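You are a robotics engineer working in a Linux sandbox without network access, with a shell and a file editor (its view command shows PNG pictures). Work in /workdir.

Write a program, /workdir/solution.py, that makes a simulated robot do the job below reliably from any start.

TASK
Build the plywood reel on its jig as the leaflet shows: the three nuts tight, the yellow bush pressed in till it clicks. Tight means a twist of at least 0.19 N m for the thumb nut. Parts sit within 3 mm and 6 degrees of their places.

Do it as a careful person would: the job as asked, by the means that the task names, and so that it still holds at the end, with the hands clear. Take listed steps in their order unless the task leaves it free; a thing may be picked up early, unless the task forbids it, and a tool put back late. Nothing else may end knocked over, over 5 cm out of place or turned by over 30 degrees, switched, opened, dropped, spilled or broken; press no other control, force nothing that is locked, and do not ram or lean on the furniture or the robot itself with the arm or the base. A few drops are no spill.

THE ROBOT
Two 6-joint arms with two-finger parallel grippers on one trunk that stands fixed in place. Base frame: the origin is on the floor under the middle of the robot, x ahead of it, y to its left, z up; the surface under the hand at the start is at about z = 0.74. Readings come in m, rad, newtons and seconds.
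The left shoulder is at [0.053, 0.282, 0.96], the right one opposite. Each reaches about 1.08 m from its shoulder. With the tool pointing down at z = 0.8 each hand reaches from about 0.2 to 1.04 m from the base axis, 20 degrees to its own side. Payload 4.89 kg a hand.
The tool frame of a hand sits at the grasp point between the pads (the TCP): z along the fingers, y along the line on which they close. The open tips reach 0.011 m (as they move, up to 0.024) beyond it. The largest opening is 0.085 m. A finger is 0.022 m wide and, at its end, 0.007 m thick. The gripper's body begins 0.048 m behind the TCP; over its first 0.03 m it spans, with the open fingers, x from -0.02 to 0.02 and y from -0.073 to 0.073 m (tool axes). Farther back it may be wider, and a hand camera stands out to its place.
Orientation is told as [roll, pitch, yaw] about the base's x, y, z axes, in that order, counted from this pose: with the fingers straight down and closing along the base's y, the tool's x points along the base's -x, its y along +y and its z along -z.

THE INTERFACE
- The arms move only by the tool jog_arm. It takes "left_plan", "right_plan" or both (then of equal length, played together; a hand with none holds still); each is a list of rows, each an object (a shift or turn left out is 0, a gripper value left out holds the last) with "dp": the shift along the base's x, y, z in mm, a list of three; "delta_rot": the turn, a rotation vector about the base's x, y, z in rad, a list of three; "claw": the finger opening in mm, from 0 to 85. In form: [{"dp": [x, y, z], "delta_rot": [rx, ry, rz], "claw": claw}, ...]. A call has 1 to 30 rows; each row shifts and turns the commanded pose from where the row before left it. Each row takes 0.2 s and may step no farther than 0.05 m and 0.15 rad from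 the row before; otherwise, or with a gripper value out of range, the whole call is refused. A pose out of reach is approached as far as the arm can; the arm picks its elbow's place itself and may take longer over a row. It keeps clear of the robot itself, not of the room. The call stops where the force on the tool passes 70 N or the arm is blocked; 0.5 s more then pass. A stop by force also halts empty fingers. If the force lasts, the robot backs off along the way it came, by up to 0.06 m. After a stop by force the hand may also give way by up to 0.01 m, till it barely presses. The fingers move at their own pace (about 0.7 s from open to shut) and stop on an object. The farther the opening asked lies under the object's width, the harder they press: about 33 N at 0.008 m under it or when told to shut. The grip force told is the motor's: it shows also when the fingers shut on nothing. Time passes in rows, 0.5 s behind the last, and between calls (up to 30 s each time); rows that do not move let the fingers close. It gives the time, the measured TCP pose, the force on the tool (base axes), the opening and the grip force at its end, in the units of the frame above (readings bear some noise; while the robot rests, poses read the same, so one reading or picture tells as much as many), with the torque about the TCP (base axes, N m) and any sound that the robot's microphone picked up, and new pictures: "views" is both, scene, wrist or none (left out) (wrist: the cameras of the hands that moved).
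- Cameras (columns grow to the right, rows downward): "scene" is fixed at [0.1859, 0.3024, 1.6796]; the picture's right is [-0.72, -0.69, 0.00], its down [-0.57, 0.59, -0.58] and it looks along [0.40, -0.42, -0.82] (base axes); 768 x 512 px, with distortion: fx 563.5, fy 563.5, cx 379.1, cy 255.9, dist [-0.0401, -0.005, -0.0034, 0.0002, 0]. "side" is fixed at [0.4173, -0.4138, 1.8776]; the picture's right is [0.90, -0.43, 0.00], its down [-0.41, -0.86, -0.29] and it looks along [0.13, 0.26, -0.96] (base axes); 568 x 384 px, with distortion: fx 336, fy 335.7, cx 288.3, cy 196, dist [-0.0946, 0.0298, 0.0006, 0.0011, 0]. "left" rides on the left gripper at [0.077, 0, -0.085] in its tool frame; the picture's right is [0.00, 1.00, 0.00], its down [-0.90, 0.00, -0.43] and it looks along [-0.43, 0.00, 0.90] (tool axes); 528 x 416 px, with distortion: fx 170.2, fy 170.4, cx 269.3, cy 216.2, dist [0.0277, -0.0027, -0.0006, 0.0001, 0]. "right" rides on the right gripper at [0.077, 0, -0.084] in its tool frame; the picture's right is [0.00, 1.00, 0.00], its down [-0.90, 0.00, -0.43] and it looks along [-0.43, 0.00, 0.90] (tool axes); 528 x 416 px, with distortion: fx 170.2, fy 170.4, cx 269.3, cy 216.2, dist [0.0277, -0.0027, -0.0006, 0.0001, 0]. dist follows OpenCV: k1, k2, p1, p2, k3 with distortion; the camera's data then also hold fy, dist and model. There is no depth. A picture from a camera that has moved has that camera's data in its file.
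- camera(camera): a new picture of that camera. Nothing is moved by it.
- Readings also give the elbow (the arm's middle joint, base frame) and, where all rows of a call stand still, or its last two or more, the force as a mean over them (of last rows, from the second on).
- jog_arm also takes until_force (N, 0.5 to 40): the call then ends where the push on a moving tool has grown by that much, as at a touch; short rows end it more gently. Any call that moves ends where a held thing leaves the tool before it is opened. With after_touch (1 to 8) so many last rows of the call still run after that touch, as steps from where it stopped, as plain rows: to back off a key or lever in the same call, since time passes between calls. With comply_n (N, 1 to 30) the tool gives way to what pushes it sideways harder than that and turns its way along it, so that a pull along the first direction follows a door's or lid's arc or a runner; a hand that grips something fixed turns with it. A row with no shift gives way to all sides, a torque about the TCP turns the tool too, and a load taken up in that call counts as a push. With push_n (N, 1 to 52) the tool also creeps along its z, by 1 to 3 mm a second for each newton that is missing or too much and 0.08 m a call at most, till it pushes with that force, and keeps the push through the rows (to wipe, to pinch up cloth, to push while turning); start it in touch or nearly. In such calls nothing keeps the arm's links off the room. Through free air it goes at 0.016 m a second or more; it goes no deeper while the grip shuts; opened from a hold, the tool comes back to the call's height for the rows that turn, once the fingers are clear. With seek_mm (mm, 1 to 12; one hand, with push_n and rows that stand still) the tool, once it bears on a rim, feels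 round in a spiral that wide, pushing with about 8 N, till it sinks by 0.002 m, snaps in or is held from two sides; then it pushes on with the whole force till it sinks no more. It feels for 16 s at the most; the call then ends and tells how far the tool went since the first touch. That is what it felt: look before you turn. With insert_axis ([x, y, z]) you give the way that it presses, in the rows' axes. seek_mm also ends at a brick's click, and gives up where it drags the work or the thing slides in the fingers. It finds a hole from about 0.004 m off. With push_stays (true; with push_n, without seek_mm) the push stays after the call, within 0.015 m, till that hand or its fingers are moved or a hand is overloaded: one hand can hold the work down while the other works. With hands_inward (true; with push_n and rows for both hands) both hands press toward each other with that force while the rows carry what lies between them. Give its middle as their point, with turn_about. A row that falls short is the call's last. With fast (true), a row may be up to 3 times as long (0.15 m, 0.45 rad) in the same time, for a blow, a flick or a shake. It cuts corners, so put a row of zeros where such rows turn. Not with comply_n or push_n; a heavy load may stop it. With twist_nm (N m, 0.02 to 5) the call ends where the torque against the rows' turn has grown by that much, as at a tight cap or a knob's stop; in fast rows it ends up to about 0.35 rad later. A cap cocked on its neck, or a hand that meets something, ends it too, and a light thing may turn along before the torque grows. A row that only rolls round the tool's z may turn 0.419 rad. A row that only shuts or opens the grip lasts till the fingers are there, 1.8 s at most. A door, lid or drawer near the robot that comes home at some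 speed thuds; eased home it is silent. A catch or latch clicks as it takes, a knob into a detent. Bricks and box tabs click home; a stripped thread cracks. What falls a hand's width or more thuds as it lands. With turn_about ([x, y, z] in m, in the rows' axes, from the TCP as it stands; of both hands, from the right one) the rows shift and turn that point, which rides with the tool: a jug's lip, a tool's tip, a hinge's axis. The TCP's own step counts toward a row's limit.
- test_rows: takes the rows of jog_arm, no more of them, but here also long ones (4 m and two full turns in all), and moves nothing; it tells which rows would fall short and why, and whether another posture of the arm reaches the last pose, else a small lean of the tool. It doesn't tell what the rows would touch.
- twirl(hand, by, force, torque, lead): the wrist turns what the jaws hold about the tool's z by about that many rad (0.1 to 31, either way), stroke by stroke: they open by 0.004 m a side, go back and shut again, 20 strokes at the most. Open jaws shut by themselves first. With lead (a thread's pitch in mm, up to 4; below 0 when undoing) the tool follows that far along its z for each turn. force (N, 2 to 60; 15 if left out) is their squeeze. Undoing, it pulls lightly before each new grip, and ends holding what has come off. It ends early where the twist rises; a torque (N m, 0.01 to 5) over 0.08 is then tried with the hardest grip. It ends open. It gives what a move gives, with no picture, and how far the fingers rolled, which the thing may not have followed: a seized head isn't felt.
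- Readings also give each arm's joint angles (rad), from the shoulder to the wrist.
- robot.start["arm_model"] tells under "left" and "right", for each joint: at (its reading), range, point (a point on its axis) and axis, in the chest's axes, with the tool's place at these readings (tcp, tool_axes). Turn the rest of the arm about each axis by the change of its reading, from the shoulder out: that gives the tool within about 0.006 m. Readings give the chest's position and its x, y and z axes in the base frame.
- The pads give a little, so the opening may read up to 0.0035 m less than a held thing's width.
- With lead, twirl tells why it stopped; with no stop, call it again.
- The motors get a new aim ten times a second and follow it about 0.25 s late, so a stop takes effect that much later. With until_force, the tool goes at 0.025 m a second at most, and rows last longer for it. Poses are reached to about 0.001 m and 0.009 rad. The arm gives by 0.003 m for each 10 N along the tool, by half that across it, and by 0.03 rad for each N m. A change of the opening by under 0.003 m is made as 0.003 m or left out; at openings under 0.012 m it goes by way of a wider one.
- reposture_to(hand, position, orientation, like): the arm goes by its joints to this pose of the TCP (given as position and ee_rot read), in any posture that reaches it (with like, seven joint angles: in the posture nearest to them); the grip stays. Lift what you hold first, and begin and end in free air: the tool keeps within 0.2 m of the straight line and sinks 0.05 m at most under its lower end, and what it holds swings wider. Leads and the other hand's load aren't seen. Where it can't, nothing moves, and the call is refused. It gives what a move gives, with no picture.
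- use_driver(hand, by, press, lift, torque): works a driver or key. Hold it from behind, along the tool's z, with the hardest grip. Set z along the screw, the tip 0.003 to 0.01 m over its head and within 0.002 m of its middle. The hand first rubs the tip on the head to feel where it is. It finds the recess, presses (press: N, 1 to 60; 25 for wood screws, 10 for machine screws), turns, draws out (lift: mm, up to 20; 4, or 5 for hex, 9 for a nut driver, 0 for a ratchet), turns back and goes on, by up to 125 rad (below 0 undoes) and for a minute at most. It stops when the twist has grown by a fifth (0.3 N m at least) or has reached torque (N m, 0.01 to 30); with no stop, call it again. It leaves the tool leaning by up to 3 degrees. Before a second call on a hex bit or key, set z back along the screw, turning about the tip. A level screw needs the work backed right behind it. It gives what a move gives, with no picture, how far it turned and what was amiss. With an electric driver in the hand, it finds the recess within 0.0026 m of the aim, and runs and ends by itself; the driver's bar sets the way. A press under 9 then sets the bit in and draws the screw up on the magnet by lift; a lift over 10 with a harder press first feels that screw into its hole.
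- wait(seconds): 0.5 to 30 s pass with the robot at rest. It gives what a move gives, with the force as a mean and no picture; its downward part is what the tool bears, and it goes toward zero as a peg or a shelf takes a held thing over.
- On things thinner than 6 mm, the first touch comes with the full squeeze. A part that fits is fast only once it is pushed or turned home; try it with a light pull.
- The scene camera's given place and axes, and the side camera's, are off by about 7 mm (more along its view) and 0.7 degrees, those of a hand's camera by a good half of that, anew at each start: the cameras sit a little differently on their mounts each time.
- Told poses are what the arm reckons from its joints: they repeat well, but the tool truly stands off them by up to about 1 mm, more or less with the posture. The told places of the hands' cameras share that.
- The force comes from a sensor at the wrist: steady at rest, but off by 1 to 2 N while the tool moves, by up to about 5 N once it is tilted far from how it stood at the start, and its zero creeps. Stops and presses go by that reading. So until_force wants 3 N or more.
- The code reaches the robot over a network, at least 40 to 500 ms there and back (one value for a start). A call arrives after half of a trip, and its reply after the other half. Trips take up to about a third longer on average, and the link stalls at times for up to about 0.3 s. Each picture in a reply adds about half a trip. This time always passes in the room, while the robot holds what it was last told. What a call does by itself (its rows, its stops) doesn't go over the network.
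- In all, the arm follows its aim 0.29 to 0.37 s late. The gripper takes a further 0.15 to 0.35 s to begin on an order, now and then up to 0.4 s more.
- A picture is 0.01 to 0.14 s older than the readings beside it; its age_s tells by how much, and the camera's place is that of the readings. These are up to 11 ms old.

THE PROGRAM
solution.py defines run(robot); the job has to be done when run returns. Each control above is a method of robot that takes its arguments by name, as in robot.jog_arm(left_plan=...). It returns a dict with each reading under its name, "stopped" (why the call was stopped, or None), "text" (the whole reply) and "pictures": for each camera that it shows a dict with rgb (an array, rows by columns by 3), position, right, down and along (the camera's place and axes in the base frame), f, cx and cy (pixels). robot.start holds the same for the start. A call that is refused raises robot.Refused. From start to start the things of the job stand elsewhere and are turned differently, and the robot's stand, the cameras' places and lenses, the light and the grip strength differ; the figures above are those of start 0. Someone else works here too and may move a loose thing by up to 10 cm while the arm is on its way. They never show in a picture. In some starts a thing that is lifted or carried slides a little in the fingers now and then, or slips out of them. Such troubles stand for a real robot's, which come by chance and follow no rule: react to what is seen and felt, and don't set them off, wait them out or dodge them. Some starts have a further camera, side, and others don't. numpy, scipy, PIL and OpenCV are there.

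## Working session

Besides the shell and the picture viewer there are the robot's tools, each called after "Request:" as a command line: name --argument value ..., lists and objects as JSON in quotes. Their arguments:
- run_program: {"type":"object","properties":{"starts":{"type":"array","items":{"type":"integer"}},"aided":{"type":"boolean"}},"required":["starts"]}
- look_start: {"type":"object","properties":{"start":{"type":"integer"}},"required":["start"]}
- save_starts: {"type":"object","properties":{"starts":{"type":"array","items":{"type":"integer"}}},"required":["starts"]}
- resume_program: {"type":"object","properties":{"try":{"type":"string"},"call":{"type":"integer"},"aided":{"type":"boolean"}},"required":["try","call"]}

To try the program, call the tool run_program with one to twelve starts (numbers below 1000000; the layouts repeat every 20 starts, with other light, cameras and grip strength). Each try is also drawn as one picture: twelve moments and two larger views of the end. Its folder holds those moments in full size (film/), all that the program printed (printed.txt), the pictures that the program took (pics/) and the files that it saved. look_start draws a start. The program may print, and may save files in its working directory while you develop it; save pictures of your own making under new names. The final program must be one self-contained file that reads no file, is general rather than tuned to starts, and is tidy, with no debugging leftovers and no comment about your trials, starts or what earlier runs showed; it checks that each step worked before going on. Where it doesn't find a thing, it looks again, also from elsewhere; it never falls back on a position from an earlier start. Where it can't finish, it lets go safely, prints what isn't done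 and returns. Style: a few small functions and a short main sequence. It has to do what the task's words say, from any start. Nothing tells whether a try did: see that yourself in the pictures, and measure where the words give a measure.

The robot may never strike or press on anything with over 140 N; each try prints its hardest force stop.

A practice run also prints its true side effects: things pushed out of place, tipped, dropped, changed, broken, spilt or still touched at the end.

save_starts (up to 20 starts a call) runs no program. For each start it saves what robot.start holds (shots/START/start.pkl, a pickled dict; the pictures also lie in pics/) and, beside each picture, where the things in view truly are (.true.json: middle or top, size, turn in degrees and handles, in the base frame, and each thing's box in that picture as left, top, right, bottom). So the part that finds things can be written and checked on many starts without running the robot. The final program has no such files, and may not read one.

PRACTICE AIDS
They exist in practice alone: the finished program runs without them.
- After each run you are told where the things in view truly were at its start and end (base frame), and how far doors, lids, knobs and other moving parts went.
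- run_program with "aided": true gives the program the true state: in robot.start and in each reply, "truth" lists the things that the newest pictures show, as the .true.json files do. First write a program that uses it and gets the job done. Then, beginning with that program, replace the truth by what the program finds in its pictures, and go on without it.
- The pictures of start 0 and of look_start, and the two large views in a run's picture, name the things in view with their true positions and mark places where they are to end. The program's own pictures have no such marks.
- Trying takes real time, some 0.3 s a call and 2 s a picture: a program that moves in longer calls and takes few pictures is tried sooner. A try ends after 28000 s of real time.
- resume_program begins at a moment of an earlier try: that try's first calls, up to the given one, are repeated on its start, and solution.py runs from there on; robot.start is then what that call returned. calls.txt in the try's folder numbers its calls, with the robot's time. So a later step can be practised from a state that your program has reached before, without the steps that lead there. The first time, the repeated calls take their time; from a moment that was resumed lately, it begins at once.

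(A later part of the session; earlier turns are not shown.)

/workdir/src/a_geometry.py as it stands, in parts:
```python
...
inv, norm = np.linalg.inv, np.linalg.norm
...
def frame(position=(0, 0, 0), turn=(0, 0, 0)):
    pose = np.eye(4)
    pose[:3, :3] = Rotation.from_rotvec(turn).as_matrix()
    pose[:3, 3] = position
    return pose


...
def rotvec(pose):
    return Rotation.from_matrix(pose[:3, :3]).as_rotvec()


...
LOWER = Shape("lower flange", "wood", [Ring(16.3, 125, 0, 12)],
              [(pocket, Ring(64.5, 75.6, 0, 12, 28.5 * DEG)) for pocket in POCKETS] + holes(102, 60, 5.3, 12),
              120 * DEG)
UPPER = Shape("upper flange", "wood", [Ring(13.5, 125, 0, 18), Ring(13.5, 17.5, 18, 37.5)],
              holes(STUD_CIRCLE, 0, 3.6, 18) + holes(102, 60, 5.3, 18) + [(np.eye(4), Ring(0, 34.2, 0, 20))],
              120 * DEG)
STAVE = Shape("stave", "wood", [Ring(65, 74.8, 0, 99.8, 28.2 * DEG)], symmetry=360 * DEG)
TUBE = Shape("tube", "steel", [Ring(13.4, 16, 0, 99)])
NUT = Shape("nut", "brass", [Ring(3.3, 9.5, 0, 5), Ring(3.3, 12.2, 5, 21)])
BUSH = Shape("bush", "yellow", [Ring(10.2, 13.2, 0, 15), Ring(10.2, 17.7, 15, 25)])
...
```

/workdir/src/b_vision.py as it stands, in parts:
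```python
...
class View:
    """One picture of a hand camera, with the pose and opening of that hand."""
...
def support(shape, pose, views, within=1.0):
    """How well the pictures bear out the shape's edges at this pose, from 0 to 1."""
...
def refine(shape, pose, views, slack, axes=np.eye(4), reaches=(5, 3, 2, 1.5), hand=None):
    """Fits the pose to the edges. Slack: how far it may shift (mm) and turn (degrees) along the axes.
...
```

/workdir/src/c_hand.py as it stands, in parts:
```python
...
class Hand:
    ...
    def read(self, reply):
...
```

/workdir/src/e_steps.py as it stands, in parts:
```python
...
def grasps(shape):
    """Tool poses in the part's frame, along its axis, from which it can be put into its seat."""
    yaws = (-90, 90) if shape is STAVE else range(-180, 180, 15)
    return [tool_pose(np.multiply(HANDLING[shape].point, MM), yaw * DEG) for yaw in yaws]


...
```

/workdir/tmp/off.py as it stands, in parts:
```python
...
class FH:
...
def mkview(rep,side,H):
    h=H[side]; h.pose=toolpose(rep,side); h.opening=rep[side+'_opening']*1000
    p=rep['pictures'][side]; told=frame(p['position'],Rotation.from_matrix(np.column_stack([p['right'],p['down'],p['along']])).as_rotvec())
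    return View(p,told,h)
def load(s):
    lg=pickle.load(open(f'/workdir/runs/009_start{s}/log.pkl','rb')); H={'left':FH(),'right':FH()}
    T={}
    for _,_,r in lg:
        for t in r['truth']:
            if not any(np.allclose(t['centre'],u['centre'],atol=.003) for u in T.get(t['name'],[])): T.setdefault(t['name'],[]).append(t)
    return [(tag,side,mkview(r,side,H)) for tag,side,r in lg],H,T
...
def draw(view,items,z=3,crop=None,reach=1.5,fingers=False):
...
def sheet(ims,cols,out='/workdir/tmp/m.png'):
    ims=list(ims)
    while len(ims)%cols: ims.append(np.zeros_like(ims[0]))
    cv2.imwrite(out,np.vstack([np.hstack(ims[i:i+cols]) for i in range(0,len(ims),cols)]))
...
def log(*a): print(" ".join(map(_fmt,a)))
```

Request:
run_program --starts '[42,45,55]'

```text
start 42: the program ran to its end; ended at 740 s after 324 calls; force stops 0; side effects: none; picture: runs/010_start42/film.png
truly, at the start (base frame, m): barrel stave middle [0.623, 0.395, 0.796], turned 0.0 degrees; barrel stave middle [0.623, 0.295, 0.796], turned 0.0 degrees; barrel stave middle [0.685, 0.395, 0.796], turned 0.0 degrees; barrel stave middle [0.685, 0.295, 0.796], turned 0.0 degrees; barrel stave middle [0.747, 0.395, 0.796], turned 0.0 degrees; barrel stave middle [0.747, 0.295, 0.796], turned 0.0 degrees; arbor tube middle [0.501, 0.133, 0.79], turned 174.0 degrees; upper reel flange middle [0.729, -0.297, 0.759], turned 176.0 degrees; thumb nut middle [0.509, -0.086, 0.75], turned -109.0 degrees; thumb nut middle [0.549, -0.307, 0.75], turned 0.0 degrees; thumb nut middle [0.625, -0.125, 0.75], turned 44.0 degrees; arbor bush middle [0.803, 0.413, 0.752], turned 12.0 degrees; lower reel flange middle [0.675, 0.05, 0.818], turned -90.0 degrees
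truly, at the end (base frame, m): barrel stave middle [0.606, 0.395, 0.795], turned 0.0 degrees; barrel stave middle [0.676, -0.017, 0.806], turned -90.0 degrees; barrel stave middle [0.694, 0.462, 0.764], turned 90.0 degrees; barrel stave middle [0.732, 0.017, 0.806], turned -30.0 degrees; barrel stave middle [0.618, 0.017, 0.806], turned -151.0 degrees; barrel stave middle [0.733, 0.083, 0.806], turned 30.0 degrees; arbor tube middle [0.675, 0.049, 0.809], turned 174.0 degrees; upper reel flange middle [0.729, -0.297, 0.759], turned 176.0 degrees; thumb nut middle [0.509, -0.086, 0.75], turned -109.0 degrees; thumb nut middle [0.549, -0.307, 0.75], turned 0.0 degrees; thumb nut middle [0.625, -0.125, 0.75], turned 44.0 degrees; arbor bush middle [0.803, 0.413, 0.752], turned 12.0 degrees; lower reel flange middle [0.675, 0.05, 0.818], turned -90.0 degrees; leaflet middle [0.983, 0.139, 0.873], turned -102.0 degrees
 else _run)(_Spy(robot))
    ~~~~~~~~~~~~~~~~~~~~~~~~~~~~~~~~~~~~~~~^^^^^^^^^^^^^
  File "solution.py", line 860, in run
    mount(cell, seat)
    ~~~~~^^^^^^^^^^^^
  File "solution.py", line 827, in mount
    raise GiveUp(f"a {seat.shape.name} is not found")
<run_path>.GiveUp: a stave is not found

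retries 2 real 632 s

start 45: the program ran to its end; ended at 754 s after 424 calls; force stops 0; side effects: none; picture: runs/010_start45/film.png
truly, at the start (base frame, m): barrel stave middle [0.673, 0.295, 0.796], turned 0.0 degrees; barrel stave middle [0.673, 0.195, 0.796], turned 0.0 degrees; barrel stave middle [0.735, 0.295, 0.796], turned 0.0 degrees; barrel stave middle [0.735, 0.195, 0.796], turned 0.0 degrees; barrel stave middle [0.797, 0.295, 0.796], turned 0.0 degrees; barrel stave middle [0.797, 0.195, 0.796], turned 0.0 degrees; arbor tube middle [0.554, -0.06, 0.79], turned 21.0 degrees; upper reel flange middle [0.744, -0.324, 0.759], turned 4.0 degrees; thumb nut middle [0.565, -0.262, 0.75], turned -56.0 degrees; thumb nut middle [0.561, -0.175, 0.75], turned 139.0 degrees; thumb nut middle [0.562, -0.468, 0.75], turned 77.0 degrees; arbor bush middle [0.722, 0.418, 0.752], turned 11.0 degrees; lower reel flange middle [0.725, -0.05, 0.818], turned -90.0 degrees
truly, at the end (base frame, m): barrel stave middle [0.725, 0.016, 0.806], turned 90.0 degrees; barrel stave middle [0.724, -0.116, 0.806], turned -90.0 degrees; barrel stave middle [0.667, -0.083, 0.806], turned -150.0 degrees; barrel stave middle [0.782, -0.084, 0.806], turned -30.0 degrees; barrel stave middle [0.668, -0.017, 0.806], turned 150.0 degrees; barrel stave middle [0.782, -0.018, 0.806], turned 30.0 degrees; arbor tube middle [0.725, -0.051, 0.806], turned 27.0 degrees; upper reel flange middle [0.724, -0.051, 0.869], turned 30.0 degrees; thumb nut middle [0.697, -0.003, 0.884], turned -56.0 degrees; thumb nut middle [0.78, -0.051, 0.884], turned 141.0 degrees; thumb nut middle [0.697, -0.098, 0.884], turned 78.0 degrees; arbor bush middle [0.728, -0.052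, 0.895], turned 10.0 degrees; lower reel flange middle [0.725, -0.051, 0.818], turned -90.0 degrees
) else _run)(_Spy(robot))
    ~~~~~~~~~~~~~~~~~~~~~~~~~~~~~~~~~~~~~~~^^^^^^^^^^^^^
  File "solution.py", line 860, in run
    mount(cell, seat)
    ~~~~~^^^^^^^^^^^^
  File "solution.py", line 827, in mount
    raise GiveUp(f"a {seat.shape.name} is not found")
<run_path>.GiveUp: a bush is not found

retries 2 real 783 s

start 55: the program ran to its end; ended at 433 s after 181 calls; force stops 0; side effects: none; picture: runs/010_start55/film.png
truly, at the start (base frame, m): barrel stave middle [0.723, 0.295, 0.796], turned 0.0 degrees; barrel stave middle [0.723, 0.195, 0.796], turned 0.0 degrees; barrel stave middle [0.785, 0.295, 0.796], turned 0.0 degrees; barrel stave middle [0.785, 0.195, 0.796], turned 0.0 degrees; barrel stave middle [0.847, 0.295, 0.796], turned 0.0 degrees; barrel stave middle [0.847, 0.195, 0.796], turned 0.0 degrees; arbor tube middle [0.791, 0.107, 0.79], turned -66.0 degrees; upper reel flange middle [0.841, -0.334, 0.759], turned -171.0 degrees; thumb nut middle [0.6, -0.085, 0.75], turned -176.0 degrees; thumb nut middle [0.637, -0.273, 0.75], turned 64.0 degrees; thumb nut middle [0.657, -0.359, 0.75], turned 10.0 degrees; arbor bush middle [0.637, 0.343, 0.752], turned 178.0 degrees; lower reel flange middle [0.775, -0.05, 0.818], turned -90.0 degrees
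truly, at the end (base frame, m): barrel stave middle [0.723, 0.295, 0.796], turned 0.0 degrees; barrel stave middle [0.723, 0.195, 0.796], turned 0.0 degrees; barrel stave middle [0.785, 0.295, 0.796], turned 0.0 degrees; barrel stave middle [0.785, 0.195, 0.796], turned 0.0 degrees; barrel stave middle [0.847, 0.295, 0.796], turned 0.0 degrees; barrel stave middle [0.847, 0.195, 0.796], turned 0.0 degrees; arbor tube middle [0.791, -0.051, 0.806], turned -32.0 degrees; upper reel flange middle [0.841, -0.334, 0.759], turned -171.0 degrees; thumb nut middle [0.6, -0.085, 0.75], turned -176.0 degrees; thumb nut middle [0.637, -0.273, 0.75], turned 64.0 degrees; thumb nut middle [0.657, -0.359, 0.75], turned 10.0 degrees; arbor bush middle [0.637, 0.343, 0.752], turned 178.0 degrees; lower reel flange middle [0.775, -0.051, 0.818], turned -90.0 degrees
) else _run)(_Spy(robot))
    ~~~~~~~~~~~~~~~~~~~~~~~~~~~~~~~~~~~~~~~^^^^^^^^^^^^^
  File "solution.py", line 860, in run
    mount(cell, seat)
    ~~~~~^^^^^^^^^^^^
  File "solution.py", line 827, in mount
    raise GiveUp(f"a {seat.shape.name} is not found")
<run_path>.GiveUp: a tube is not found

retries 1 real 420 s
```

```bash
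cd /workdir && grep -v -E "^ |found|^Trace|^<run|^$" runs/010_start45/log.txt | cut -c1-170
```

```text
#26 t42 jig ((1.24 <724.0 -52.0 0.0|0.0 0.0 0.0>))
#26 t42 leaflet 1.62 <976.0 -43.0 0.0|0.0 0.0 -10.0>
#37 t72 calibrated right <4.4 2.9 -0.6|-0.1 0.1 -0.4> <725.1 -50.4 750.0|-0.0 -0.0 0.1> 0.94
#50 t104 calibrated left <-3.2 1.0 0.5|-0.0 0.1 -0.2> <724.6 -50.3 750.0|0.0 -0.0 -0.0> 0.94
#50 t104 leaflet 1.64 <979.0 -40.0 0.0|0.0 0.0 -10.0>
#55 t138 confirm tube <0.9 0.4 1.3|-0.0 -0.1 -0.0> 0.64
#58 t143 confirm tube <-0.7 0.1 0.5|-0.1 -0.0 0.0> 0.57
#59 t145 gripped tube right 32.00 <-0.7 -0.1 0.3|0.0 -0.1 0.0>
#63 t150 in hand tube <-0.3 0.0 0.3|-0.0 -0.1 -0.0> 0.76 1
#63 t150 jig moved <0.7 -0.0 0.0|-0.0 -0.0 0.0> 0.81
#66 t153 align [0.2 0.3]
#67 t154 lowered True 3.78 (0.30 -0.20 0.80)
#68 t172 sought None -1.82 <0.3 -0.2 -1.8|0.5 -0.0 -0.8>
#71 t176 confirm tube <0.4 -0.6 -0.2|0.4 -0.1 -0.0> 0.64
#76 t189 confirm stave <0.4 0.0 -0.1|0.1 -0.0 0.0> 0.83
#79 t194 confirm stave <-0.2 -0.1 0.4|0.1 0.2 0.1> 0.75
#80 t195 gripped stave left 11.20 <0.1 0.2 0.2|0.2 -0.3 0.0>
#84 t203 in hand stave <0.4 -0.2 -0.5|-0.0 -0.0 -0.1> 0.72 1
#84 t203 jig moved <-0.7 -0.6 0.0|0.0 0.0 -0.1> 0.72
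#87 t206 align [-0.4 0.9]
#89 t208 align [-0.4 -0.5]
#91 t210 align [0.3 0.3]
#92 t211 lowered False 0.13 (-0.40 0.40 2.10)
#95 t215 confirm stave <-0.1 -0.1 -0.1|-0.0 -0.1 0.2> 0.73
#99 t222 confirm stave <0.7 0.1 0.0|0.1 -0.0 0.1> 0.83
#102 t226 confirm stave <-0.1 -0.3 0.3|0.0 0.1 0.0> 0.75
#103 t228 gripped stave left 11.20 <-0.3 0.6 0.5|-0.1 0.2 -0.0>
#107 t236 in hand stave <0.0 -0.3 -0.3|-0.0 -0.8 -0.1> 0.73 1
#107 t236 jig moved <0.2 0.4 0.0|0.0 0.0 -0.0> 0.62
#110 t240 align [0.2 -1.5]
#112 t242 align [0.1 0.4]
#113 t243 lowered False 0.34 (-0.10 1.00 1.90)
#116 t247 confirm stave <-0.0 0.4 -0.9|0.3 -0.0 -0.0> 0.80
#119 t252 confirm stave <0.3 0.2 -0.0|-0.1 0.0 -0.1> 0.84
#122 t257 confirm stave <-0.3 -0.4 0.4|-0.1 0.2 0.1> 0.71
#123 t258 gripped stave left 11.20 <0.3 -0.5 -0.0|-0.1 0.3 0.1>
#127 t265 in hand stave <0.1 0.2 -0.2|0.1 -0.4 0.1> 0.82 1
#127 t265 jig moved <0.2 -0.5 -0.0|-0.0 -0.0 0.1> 0.65
#130 t268 align [-0.8 0.3]
#132 t270 align [0.1 -0.2]
#133 t271 lowered False -0.37 (0.50 0.80 0.50)
#136 t275 confirm stave <-0.4 -0.5 -0.7|-0.5 0.0 0.1> 0.77
#139 t282 confirm stave <0.2 -0.3 0.1|0.0 0.1 0.0> 0.78
#142 t286 confirm stave <-0.2 0.1 0.6|0.0 0.1 0.0> 0.78
#143 t288 gripped stave left 11.20 <-0.1 0.0 0.5|0.1 0.2 0.2>
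#147 t298 in hand stave <0.2 -0.2 0.1|-0.0 -0.2 -0.0> 0.60 6
#147 t298 jig moved <0.0 0.3 0.0|0.0 -0.0 -0.1> 0.58
#150 t302 align [-0.4 0.7]
#152 t304 align [0.3 -0.5]
#154 t306 align [-0.1 -0.2]
#155 t308 lowered False -0.12 (0.30 0.40 -0.60)
#158 t311 confirm stave <0.2 0.3 0.3|0.5 0.2 -0.2> 0.72
#162 t317 confirm stave <-0.0 -0.1 0.2|-0.0 0.1 -0.1> 0.77
#165 t322 confirm stave <-0.0 0.2 0.4|0.0 0.2 -0.0> 0.67
#166 t324 gripped stave left 11.20 <-0.1 -0.3 0.5|-0.1 -0.0 0.1>
#170 t331 in hand stave <0.9 0.1 -1.2|0.1 0.1 -0.0> 0.70 1
#170 t331 jig moved <0.0 -0.5 -0.0|0.0 -0.0 0.1> 0.43
#173 t334 align [0.2 0.8]
#175 t336 align [-0.8 -0.4]
#177 t338 align [0.3 -0.2]
#178 t340 lowered False 0.57 (0.70 0.60 1.40)
#181 t344 confirm stave <-0.0 -0.4 0.2|-0.1 0.3 0.3> 0.78
#184 t349 confirm stave <0.0 0.1 0.5|-0.0 0.1 -0.1> 0.76
#187 t353 confirm stave <-0.3 0.1 1.0|0.0 0.3 0.1> 0.69
#188 t355 gripped stave left 11.20 <0.2 0.3 0.5|0.0 0.1 0.2>
#192 t365 in hand stave <0.2 0.2 0.3|0.1 -0.1 0.1> 0.72 1
#192 t365 jig moved <-0.1 0.3 -0.0|0.0 -0.0 0.1> 0.34
#195 t368 align [0.3 0.6]
#197 t370 align [0.3 0.5]
#199 t372 align [-0.2 -0.4]
#200 t373 lowered False -0.06 (-0.50 1.90 2.10)
#203 t377 confirm stave <-0.0 -0.6 0.1|0.3 0.4 0.4> 0.72
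#208 t390 confirm upper flange <0.2 -1.6 0.3|-0.0 -0.0 -1.7> 0.03
#208 t390 RETRY the upper flange is not where it was
#239 t453 confirm upper flange <-0.2 0.3 0.5|0.0 -0.0 -0.0> 0.84
#242 t457 confirm upper flange <0.0 -0.0 0.2|0.0 0.0 -0.0> 0.70
#243 t459 gripped upper flange right 35.80 <-0.2 -0.1 1.0|-0.1 0.0 -0.2>
#246 t464 in hand upper flange <0.1 0.0 0.3|0.0 -0.0 0.3> 0.70 1
#249 t467 align [0.2 -0.6]
#251 t469 align [-0.6 0.3]
#253 t471 align [-0.2 0.3]
#254 t474 lowered False -0.08 (-0.70 0.00 -3.00)
#257 t477 confirm upper flange <0.2 0.0 0.0|0.1 -0.6 0.1> 0.74
#260 t483 confirm nut <0.6 0.6 0.2|-0.0 -0.0 0.0> 0.83
#263 t486 confirm nut <-0.3 -0.3 0.3|-0.0 -0.0 0.0> 0.76
#264 t488 gripped nut right 25.00 <-0.2 -0.4 -0.2|-0.0 0.2 -0.2>
#267 t493 in hand nut <-0.8 0.0 0.9|0.0 0.9 -0.0> 0.60 6
#270 t497 align [0.7 0.5]
#272 t499 align [-0.6 0.3]
#274 t501 align [0.6 -0.5]
#275 t502 lowered False -0.34 (-0.30 0.40 -0.30)
#278 t506 confirm nut <-0.4 0.2 -0.8|-0.3 -0.2 0.0> 0.55
#281 t512 confirm nut <0.9 0.1 -0.3|-0.0 -0.0 0.0> 0.84
#284 t516 confirm nut <-0.1 -0.1 0.4|-0.0 -0.0 -0.0> 0.72
#285 t518 gripped nut right 24.30 <0.5 -0.1 0.3|0.2 -0.0 -0.2>
#288 t523 in hand nut <1.5 0.1 -1.8|0.0 -0.3 0.0> 0.58 6
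#291 t526 align [-0.5 0.1]
#293 t528 align [0.5 0.4]
#295 t530 align [0.5 0.0]
#296 t532 lowered False 0.29 (-0.60 0.60 2.10)
#299 t536 confirm nut <0.2 0.0 0.2|0.0 -0.1 0.0> 0.57
#302 t542 confirm nut <0.4 0.3 0.1|-0.0 -0.0 0.0> 0.86
#305 t546 confirm nut <-0.0 -0.3 0.5|-0.0 -0.0 0.0> 0.73
#306 t548 gripped nut right 24.30 <-0.1 0.5 0.4|-0.2 0.2 -0.2>
#309 t554 in hand nut <1.3 0.1 -1.4|0.0 -0.1 -0.0> 0.59 6
#312 t557 align [-0.3 0.9]
#314 t559 align [0.4 -0.6]
#316 t561 align [0.2 0.4]
#317 t563 lowered True 10.63 (-0.10 0.50 -0.70)
#318 t570 sought stopped in row 2 (right hand): it sank and bears again, or is held from two sides; the commanded pose is now the measured one 0.23 <0.3 1.5 0.2|-0.2 0.2 
#321 t573 confirm nut <0.2 1.4 1.1|-0.3 -0.3 0.0> 0.62
#326 t586 confirm bush <0.2 0.1 0.6|-0.0 -0.1 -0.0> 0.87
#329 t589 confirm bush <0.2 -0.0 -0.5|-0.0 -0.1 -0.0> 0.83
#330 t592 gripped bush left 35.50 <-0.2 0.3 -0.6|-0.4 -0.1 0.1>
#334 t599 in hand bush <-0.6 -0.0 1.0|0.0 -2.4 0.0> 0.80 1
#337 t602 align [-0.4 0.5]
#339 t604 align [0.7 -0.2]
#341 t606 align [-0.6 -0.7]
#342 t608 lowered True 13.11 (0.70 1.10 0.70)
#343 t612 pressed time: 611.6
left_position: [0.7242, -0.0514, 0.8932]
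left_ee_rot: [-0.002, 0.03, 0.007]
left_wrist_force: [-0.4, 3.0, 28.3]
left_mean force: [3.21, 3.16, 27.54]
left_moment: [-0.03, -0.07, 0.15]
left_opening: 0.0355
left_finger_force: 34.8
left_joint angles: [0.447, 0.885, 0.0, 0.922, 1.78, 1.557, 0.454]
left_elbow: [0.3542, 0.2711, 1.229]
right_position: [0.4203, -0.5501, 1.0607]
right_ee_rot: [-0.003, 0.004, 0.004]
right_wrist_force: [-0.6, 0.1, 0.1]
right_mean force: [-0.55, 0.14, 0.32]
right_moment: [-0.02, -0.06, 0.0]
right_opening: 0.0851
right_finger_force: 0.0
right_joint angles: [-0.7, -0.302, 0.0, 2.035, 1.731, 1.576, -0.703]
right_elbow: [-0.0319, -0.3329, 1.366]
left joints allow a turn about the tool's z of: [3.491, -2.618]
chest position: [-0.0006, 0.0001, 0.96]
chest axes: [[1.0, 0.0, 0.0007], [0.0, 1.0, -0.0001], [-0.0007, 0.0001, 1.0]] -19.89
#346 t616 confirm bush <0.3 -0.9 -0.7|0.2 -0.2 0.0> 0.28
#346 t616 RETRY the bush is not where it was
#424 t754 CRASH Traceback (most recent call last):
```

```bash
cd /workdir && grep -v -E "^ |found|^Trace|^<run|^$|align|confirm|jig m" runs/010_start42/log.txt | cut -c1-150; echo; grep -v -E "^ |found|^Trace|^<run|^$" runs/010_start55/log.txt | cut -c1-150 | tail -14
```

```text
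#26 t55 jig ((1.15 <673.0 47.0 0.0|0.0 0.0 0.0>))
#26 t55 leaflet 1.58 <889.0 161.0 0.0|0.0 0.0 -13.0>
#37 t88 calibrated right <4.5 6.0 0.0|0.0 0.3 0.1> <675.1 48.1 750.0|-0.0 0.0 -0.1> 0.92
#50 t125 calibrated left <2.7 -0.4 6.5|-0.1 -0.5 -0.3> <674.6 49.5 750.0|-0.0 0.0 -0.0> 0.93
#50 t125 leaflet 1.62 <889.0 155.0 0.0|0.0 0.0 -12.0>
#57 t162 gripped tube left 31.60 <0.2 0.0 0.6|0.1 -0.1 0.2>
#61 t169 in hand tube <-0.5 0.3 0.3|0.1 -0.3 -0.0> 0.67 1
#69 t181 lowered True 3.36 (1.90 -0.10 -2.80)
#79 t200 gripped stave left 11.30 <-0.6 0.3 1.1|0.2 0.1 0.4>
#83 t209 in hand stave <0.6 0.2 -0.8|0.0 -0.3 0.1> 0.70 1
#91 t221 lowered False 0.56 (-0.10 -0.20 0.80)
#102 t241 gripped stave left 11.30 <-1.0 -0.0 0.5|0.4 0.2 0.3>
#106 t251 in hand stave <0.1 0.3 -0.2|0.0 -0.3 0.1> 0.71 1
#112 t260 lowered False 0.20 (1.40 0.40 -0.40)
#122 t280 gripped stave left 11.30 <0.2 -0.5 0.5|-0.2 -0.3 0.3>
#126 t287 in hand stave <4.2 -0.1 -2.0|0.2 -0.3 -0.3> 0.78 1
#132 t296 lowered True 7.20 (1.00 0.50 0.90)
#133 t301 sought stopped in row 2 (left hand): it sank and bears again, or is held from two sides; the commanded pose is now the measured one 1.69 <0.
#143 t322 gripped stave left 11.30 <0.1 -0.7 1.0|-0.3 0.3 -0.0>
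#145 t327 RETRY the stave slipped out of the fingers
#232 t533 gripped stave left 11.30 <-0.2 0.2 1.3|0.2 0.4 -0.0>
#236 t545 in hand stave <1.3 0.0 -1.1|-0.1 -0.7 0.1> 0.54 6
#240 t552 lowered False 0.48 (-0.40 0.80 3.30)
#246 t563 RETRY the stave is not where it was
#324 t739 CRASH Traceback (most recent call last):

#87 t203 in hand tube <1.0 0.3 -2.7|0.1 -3.5 0.0> 0.52 6
#87 t203 jig moved <0.4 0.2 0.0|0.0 0.0 0.0> 0.78
#90 t207 align [-0.5 -0.3]
#92 t209 align [0.1 0.8]
#94 t211 align [1.0 -1.3]
#95 t213 lowered True 7.91 (0.00 0.90 0.40)
#96 t230 sought None 7.21 <1.0 -1.9 7.2|-0.0 -0.7 1.2>
#97 t232 lowered True 7.30 (1.30 1.10 1.30)
#98 t249 sought None 6.41 <0.4 -3.1 6.4|-0.1 -0.1 -0.4>
#99 t250 lowered True 6.31 (0.90 0.90 1.30)
#100 t268 sought None 5.81 <1.6 -4.4 5.8|0.3 -0.6 0.2>
#103 t273 confirm tube <-1.9 1.0 -1.4|1.3 1.0 -0.0> 0.21
#103 t273 RETRY the tube is not where it was
#181 t433 CRASH Traceback (most recent call last):
```

```bash
cd /workdir && cat >> tmp/off.py <<'E'
SH={s.name:s for s in (LOWER,UPPER,STAVE,TUBE,NUT,BUSH)}
class Run:
    def __init__(s,name):
        s.dir='/workdir/runs/'+name; d=pickle.load(open(s.dir+'/log.pkl','rb')); s.calls=d['calls']; s.state=d['state']; s.H={k:FH() for k in ('left','right')}
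        for k in s.H: s.H[k].mount=s.state['mounts'][k]; s.H[k].side=k
        s.pics=[i+1 for i,c in enumerate(s.calls) if c[2]['pictures']]
        import os; s.files=sorted(f for f in os.listdir(s.dir+'/pics') if f.endswith(('left.png','right.png')) and not f.startswith('000'))
        s.files.sort(key=lambda f:int(f.split('_')[0])); s.files=s.files[-len(s.pics):]
    def view(s,n):
        n=max(k for k in s.pics if k<=n); rep=s.calls[n-1][2]; side=list(rep['pictures'])[0]; p=dict(rep['pictures'][side])
        p['rgb']=cv2.imread(s.dir+'/pics/'+s.files[s.pics.index(n)])[...,::-1].copy()
        told=frame(p['position'],Rotation.from_matrix(np.column_stack([p['right'],p['down'],p['along']])).as_rotvec())
        h=s.H[side]; lens=np.mean(s.state['lenses'][side],0); h.pose=told@inv(frame(lens[:3,3],rotvec(lens))); h.opening=rep[side+'_opening']*1000
        return View(p,told,h)
    def views(s,a,b): return [s.view(n) for n in s.pics if a<=n<=b]
    def img(s,n,box=(134,110,404,380),size=400):
        im=s.view(n).picture['rgb'][...,::-1]
        if box: im=im[box[1]:box[3],box[0]:box[2]]
        im=cv2.resize(im,(size,int(size*im.shape[0]/im.shape[1])),interpolation=cv2.INTER_CUBIC); cv2.putText(im,s.dir[-7:]+' #%d'%n,(4,16),0,.55,(0,0,255),1); return im
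E
cat > tmp/t8.py <<'E'
exec(open('tmp/off.py').read())
a,b,c=Run('010_start45'),Run('010_start55'),Run('010_start42')
sheet([a.img(334),a.img(341),a.img(346),b.img(87),b.img(94),b.img(103),c.img(126),c.img(246)],4)
E
python3 tmp/t8.py; head -22 runs/010_start55/log.txt | cut -c1-200 | tail -9; sed -n '143,146p' runs/010_start42/calls.txt | cut -c1-250;  grep -E "^#(23[0-9]|24[0-6]) " runs/010_start42/log.txt | cut -c1-120
```

```text
#83 t198 gripped tube left 32.10 <-0.3 -0.2 0.1|-0.4 0.3 -0.0>
#87 t203 in hand tube <1.0 0.3 -2.7|0.1 -3.5 0.0> 0.52 6
#87 t203 jig moved <0.4 0.2 0.0|0.0 0.0 0.0> 0.78
#90 t207 align [-0.5 -0.3]
#92 t209 align [0.1 0.8]
#94 t211 align [1.0 -1.3]
#95 t213 lowered True 7.91 (0.00 0.90 0.40)
#96 t230 sought None 7.21 <1.0 -1.9 7.2|-0.0 -0.7 1.2>
#97 t232 lowered True 7.30 (1.30 1.10 1.30)
143 322.5 s jog_arm
144 325.5 s jog_arm
145 327.4 s jog_arm
146 329.5 s jog_arm
#231 t531 confirm stave <0.1 0.2 1.0|0.2 0.0 -0.1> 0.61
#232 t533 gripped stave left 11.30 <-0.2 0.2 1.3|0.2 0.4 -0.0>
#236 t545 in hand stave <1.3 0.0 -1.1|-0.1 -0.7 0.1> 0.54 6
#236 t545 jig moved <0.5 0.5 0.0|0.0 -0.0 -0.1> 0.54
#239 t550 align [-0.0 0.3]
#240 t552 lowered False 0.48 (-0.40 0.80 3.30)
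#243 t556 confirm stave <0.0 0.7 0.1|0.3 0.1 -0.4> 0.59
#246 t563 confirm stave <-0.1 -0.7 0.0|-0.0 -0.0 0.6> 0.35
#246 t563 RETRY the stave is not where it was
```

View /workdir/tmp/m.png

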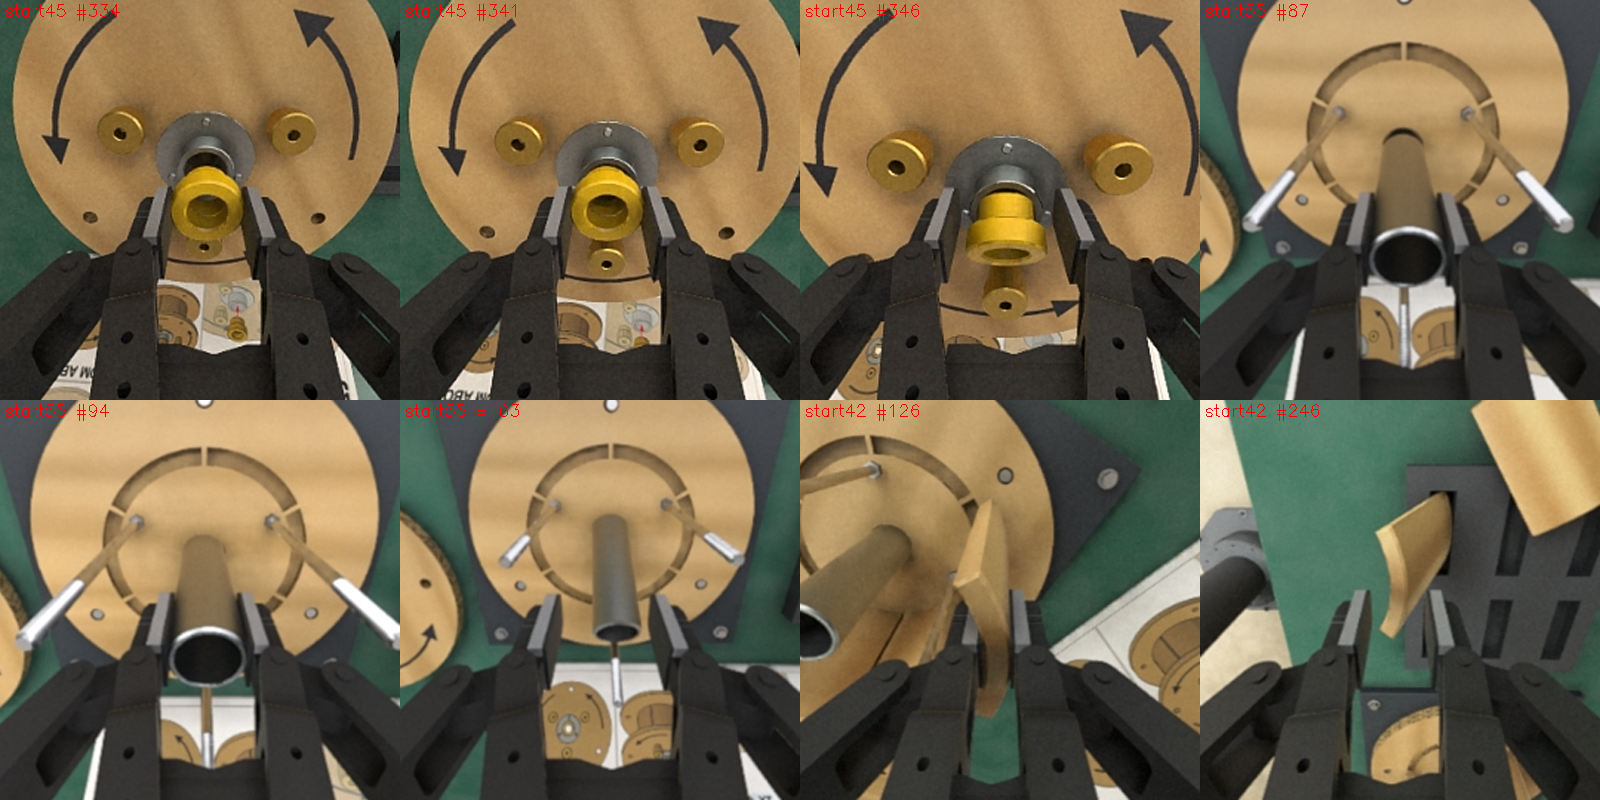

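```bash
cd /workdir && cat > tmp/t9.py <<'E'
exec(open('tmp/off.py').read())
a,b,c=Run('010_start45'),Run('010_start55'),Run('010_start42')
ims=[]
for r,n,sh in ((b,87,TUBE),(b,90,TUBE),(a,63,TUBE),(c,61,TUBE),(a,267,NUT),(a,288,NUT),(a,334,BUSH),(c,236,STAVE)):
    v=r.view(n); g=grasps(sh)[0]
    if sh is STAVE: g=max(grasps(sh),key=lambda g:support(sh,v.tool@inv(g),[v],2))
    p=v.tool@inv(g); q=refine(sh,p,[v],(3,.3,3,.2,3,.3),v.tool); q2=refine(sh,p,[v],(3,.3,3,.2,.1,.3),v.tool)
    log(n,sh.name,support(sh,p,[v]),inv(v.tool)@q@g,support(sh,q,[v]),inv(v.tool)@q2@g,support(sh,q2,[v]))
    ims.append(draw(v,[(sh,q2)],z=5,crop=480))
sheet(ims,4)
E
python3 tmp/t9.py; sed -n 1,14p runs/010_start55/log.txt | cut -c1-130 | grep -v found
```

```text
87 tube 0.41 <0.1 0.5 -0.0|0.2 -0.7 0.0> 0.52 <-1.0 0.7 1.4|0.3 -0.0 -0.0> 0.53
90 tube 0.58 <0.7 0.5 -0.7|0.2 -0.6 0.0> 0.70 <0.6 0.6 -0.6|0.2 -0.0 -0.0> 0.68
63 tube 0.73 <0.3 0.0 0.0|-0.0 -0.2 -0.0> 0.78 <0.2 0.0 0.2|-0.0 -0.0 -0.0> 0.77
61 tube 0.42 <-0.9 0.3 -0.1|0.1 -0.2 -0.0> 0.67 <-1.0 0.3 0.0|0.1 -0.0 -0.0> 0.66
267 nut 0.58 <1.2 0.1 -1.3|0.0 -0.8 0.0> 0.59 <1.0 0.1 -1.2|0.0 -0.0 -0.0> 0.60
288 nut 0.52 <0.6 0.1 -1.7|0.0 -0.2 -0.0> 0.60 <0.6 0.1 -1.6|0.0 -0.0 -0.0> 0.60
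334 bush 0.73 <-0.4 0.0 1.6|0.0 -2.3 0.0> 0.79 <0.2 -0.0 0.1|0.0 -0.0 -0.0> 0.73
236 stave 0.43 <1.1 0.1 -1.5|-0.0 -0.5 0.1> 0.51 <0.8 0.2 -0.7|-0.0 -0.0 0.1> 0.52
#26 t46 jig ((0.81 <778.0 -52.0 0.0|0.0 0.0 0.0>))
#52 t96 jig ((0.99 <778.0 -49.0 0.0|0.0 0.0 0.0>))
#52 t96 leaflet 1.33 <946.0 56.0 0.0|0.0 0.0 0.0>
#63 t126 calibrated right <2.3 -0.6 -8.1|0.3 -0.1 0.1> <773.9 -49.4 750.0|0.0 0.0 -0.1> 0.93
#76 t162 calibrated left <-1.9 -2.2 0.5|-0.2 0.1 -0.1> <774.3 -49.9 750.0|0.0 0.0 -0.0> 0.93
#76 t162 leaflet 1.45 <946.0 56.0 0.0|0.0 0.0 -1.0>
#79 t191 confirm tube <0.8 -0.2 0.1|-0.1 0.1 0.0> 0.80
#82 t196 confirm tube <-0.0 -0.2 0.4|-0.2 0.0 0.0> 0.73
#83 t198 gripped tube left 32.10 <-0.3 -0.2 0.1|-0.4 0.3 -0.0>
```

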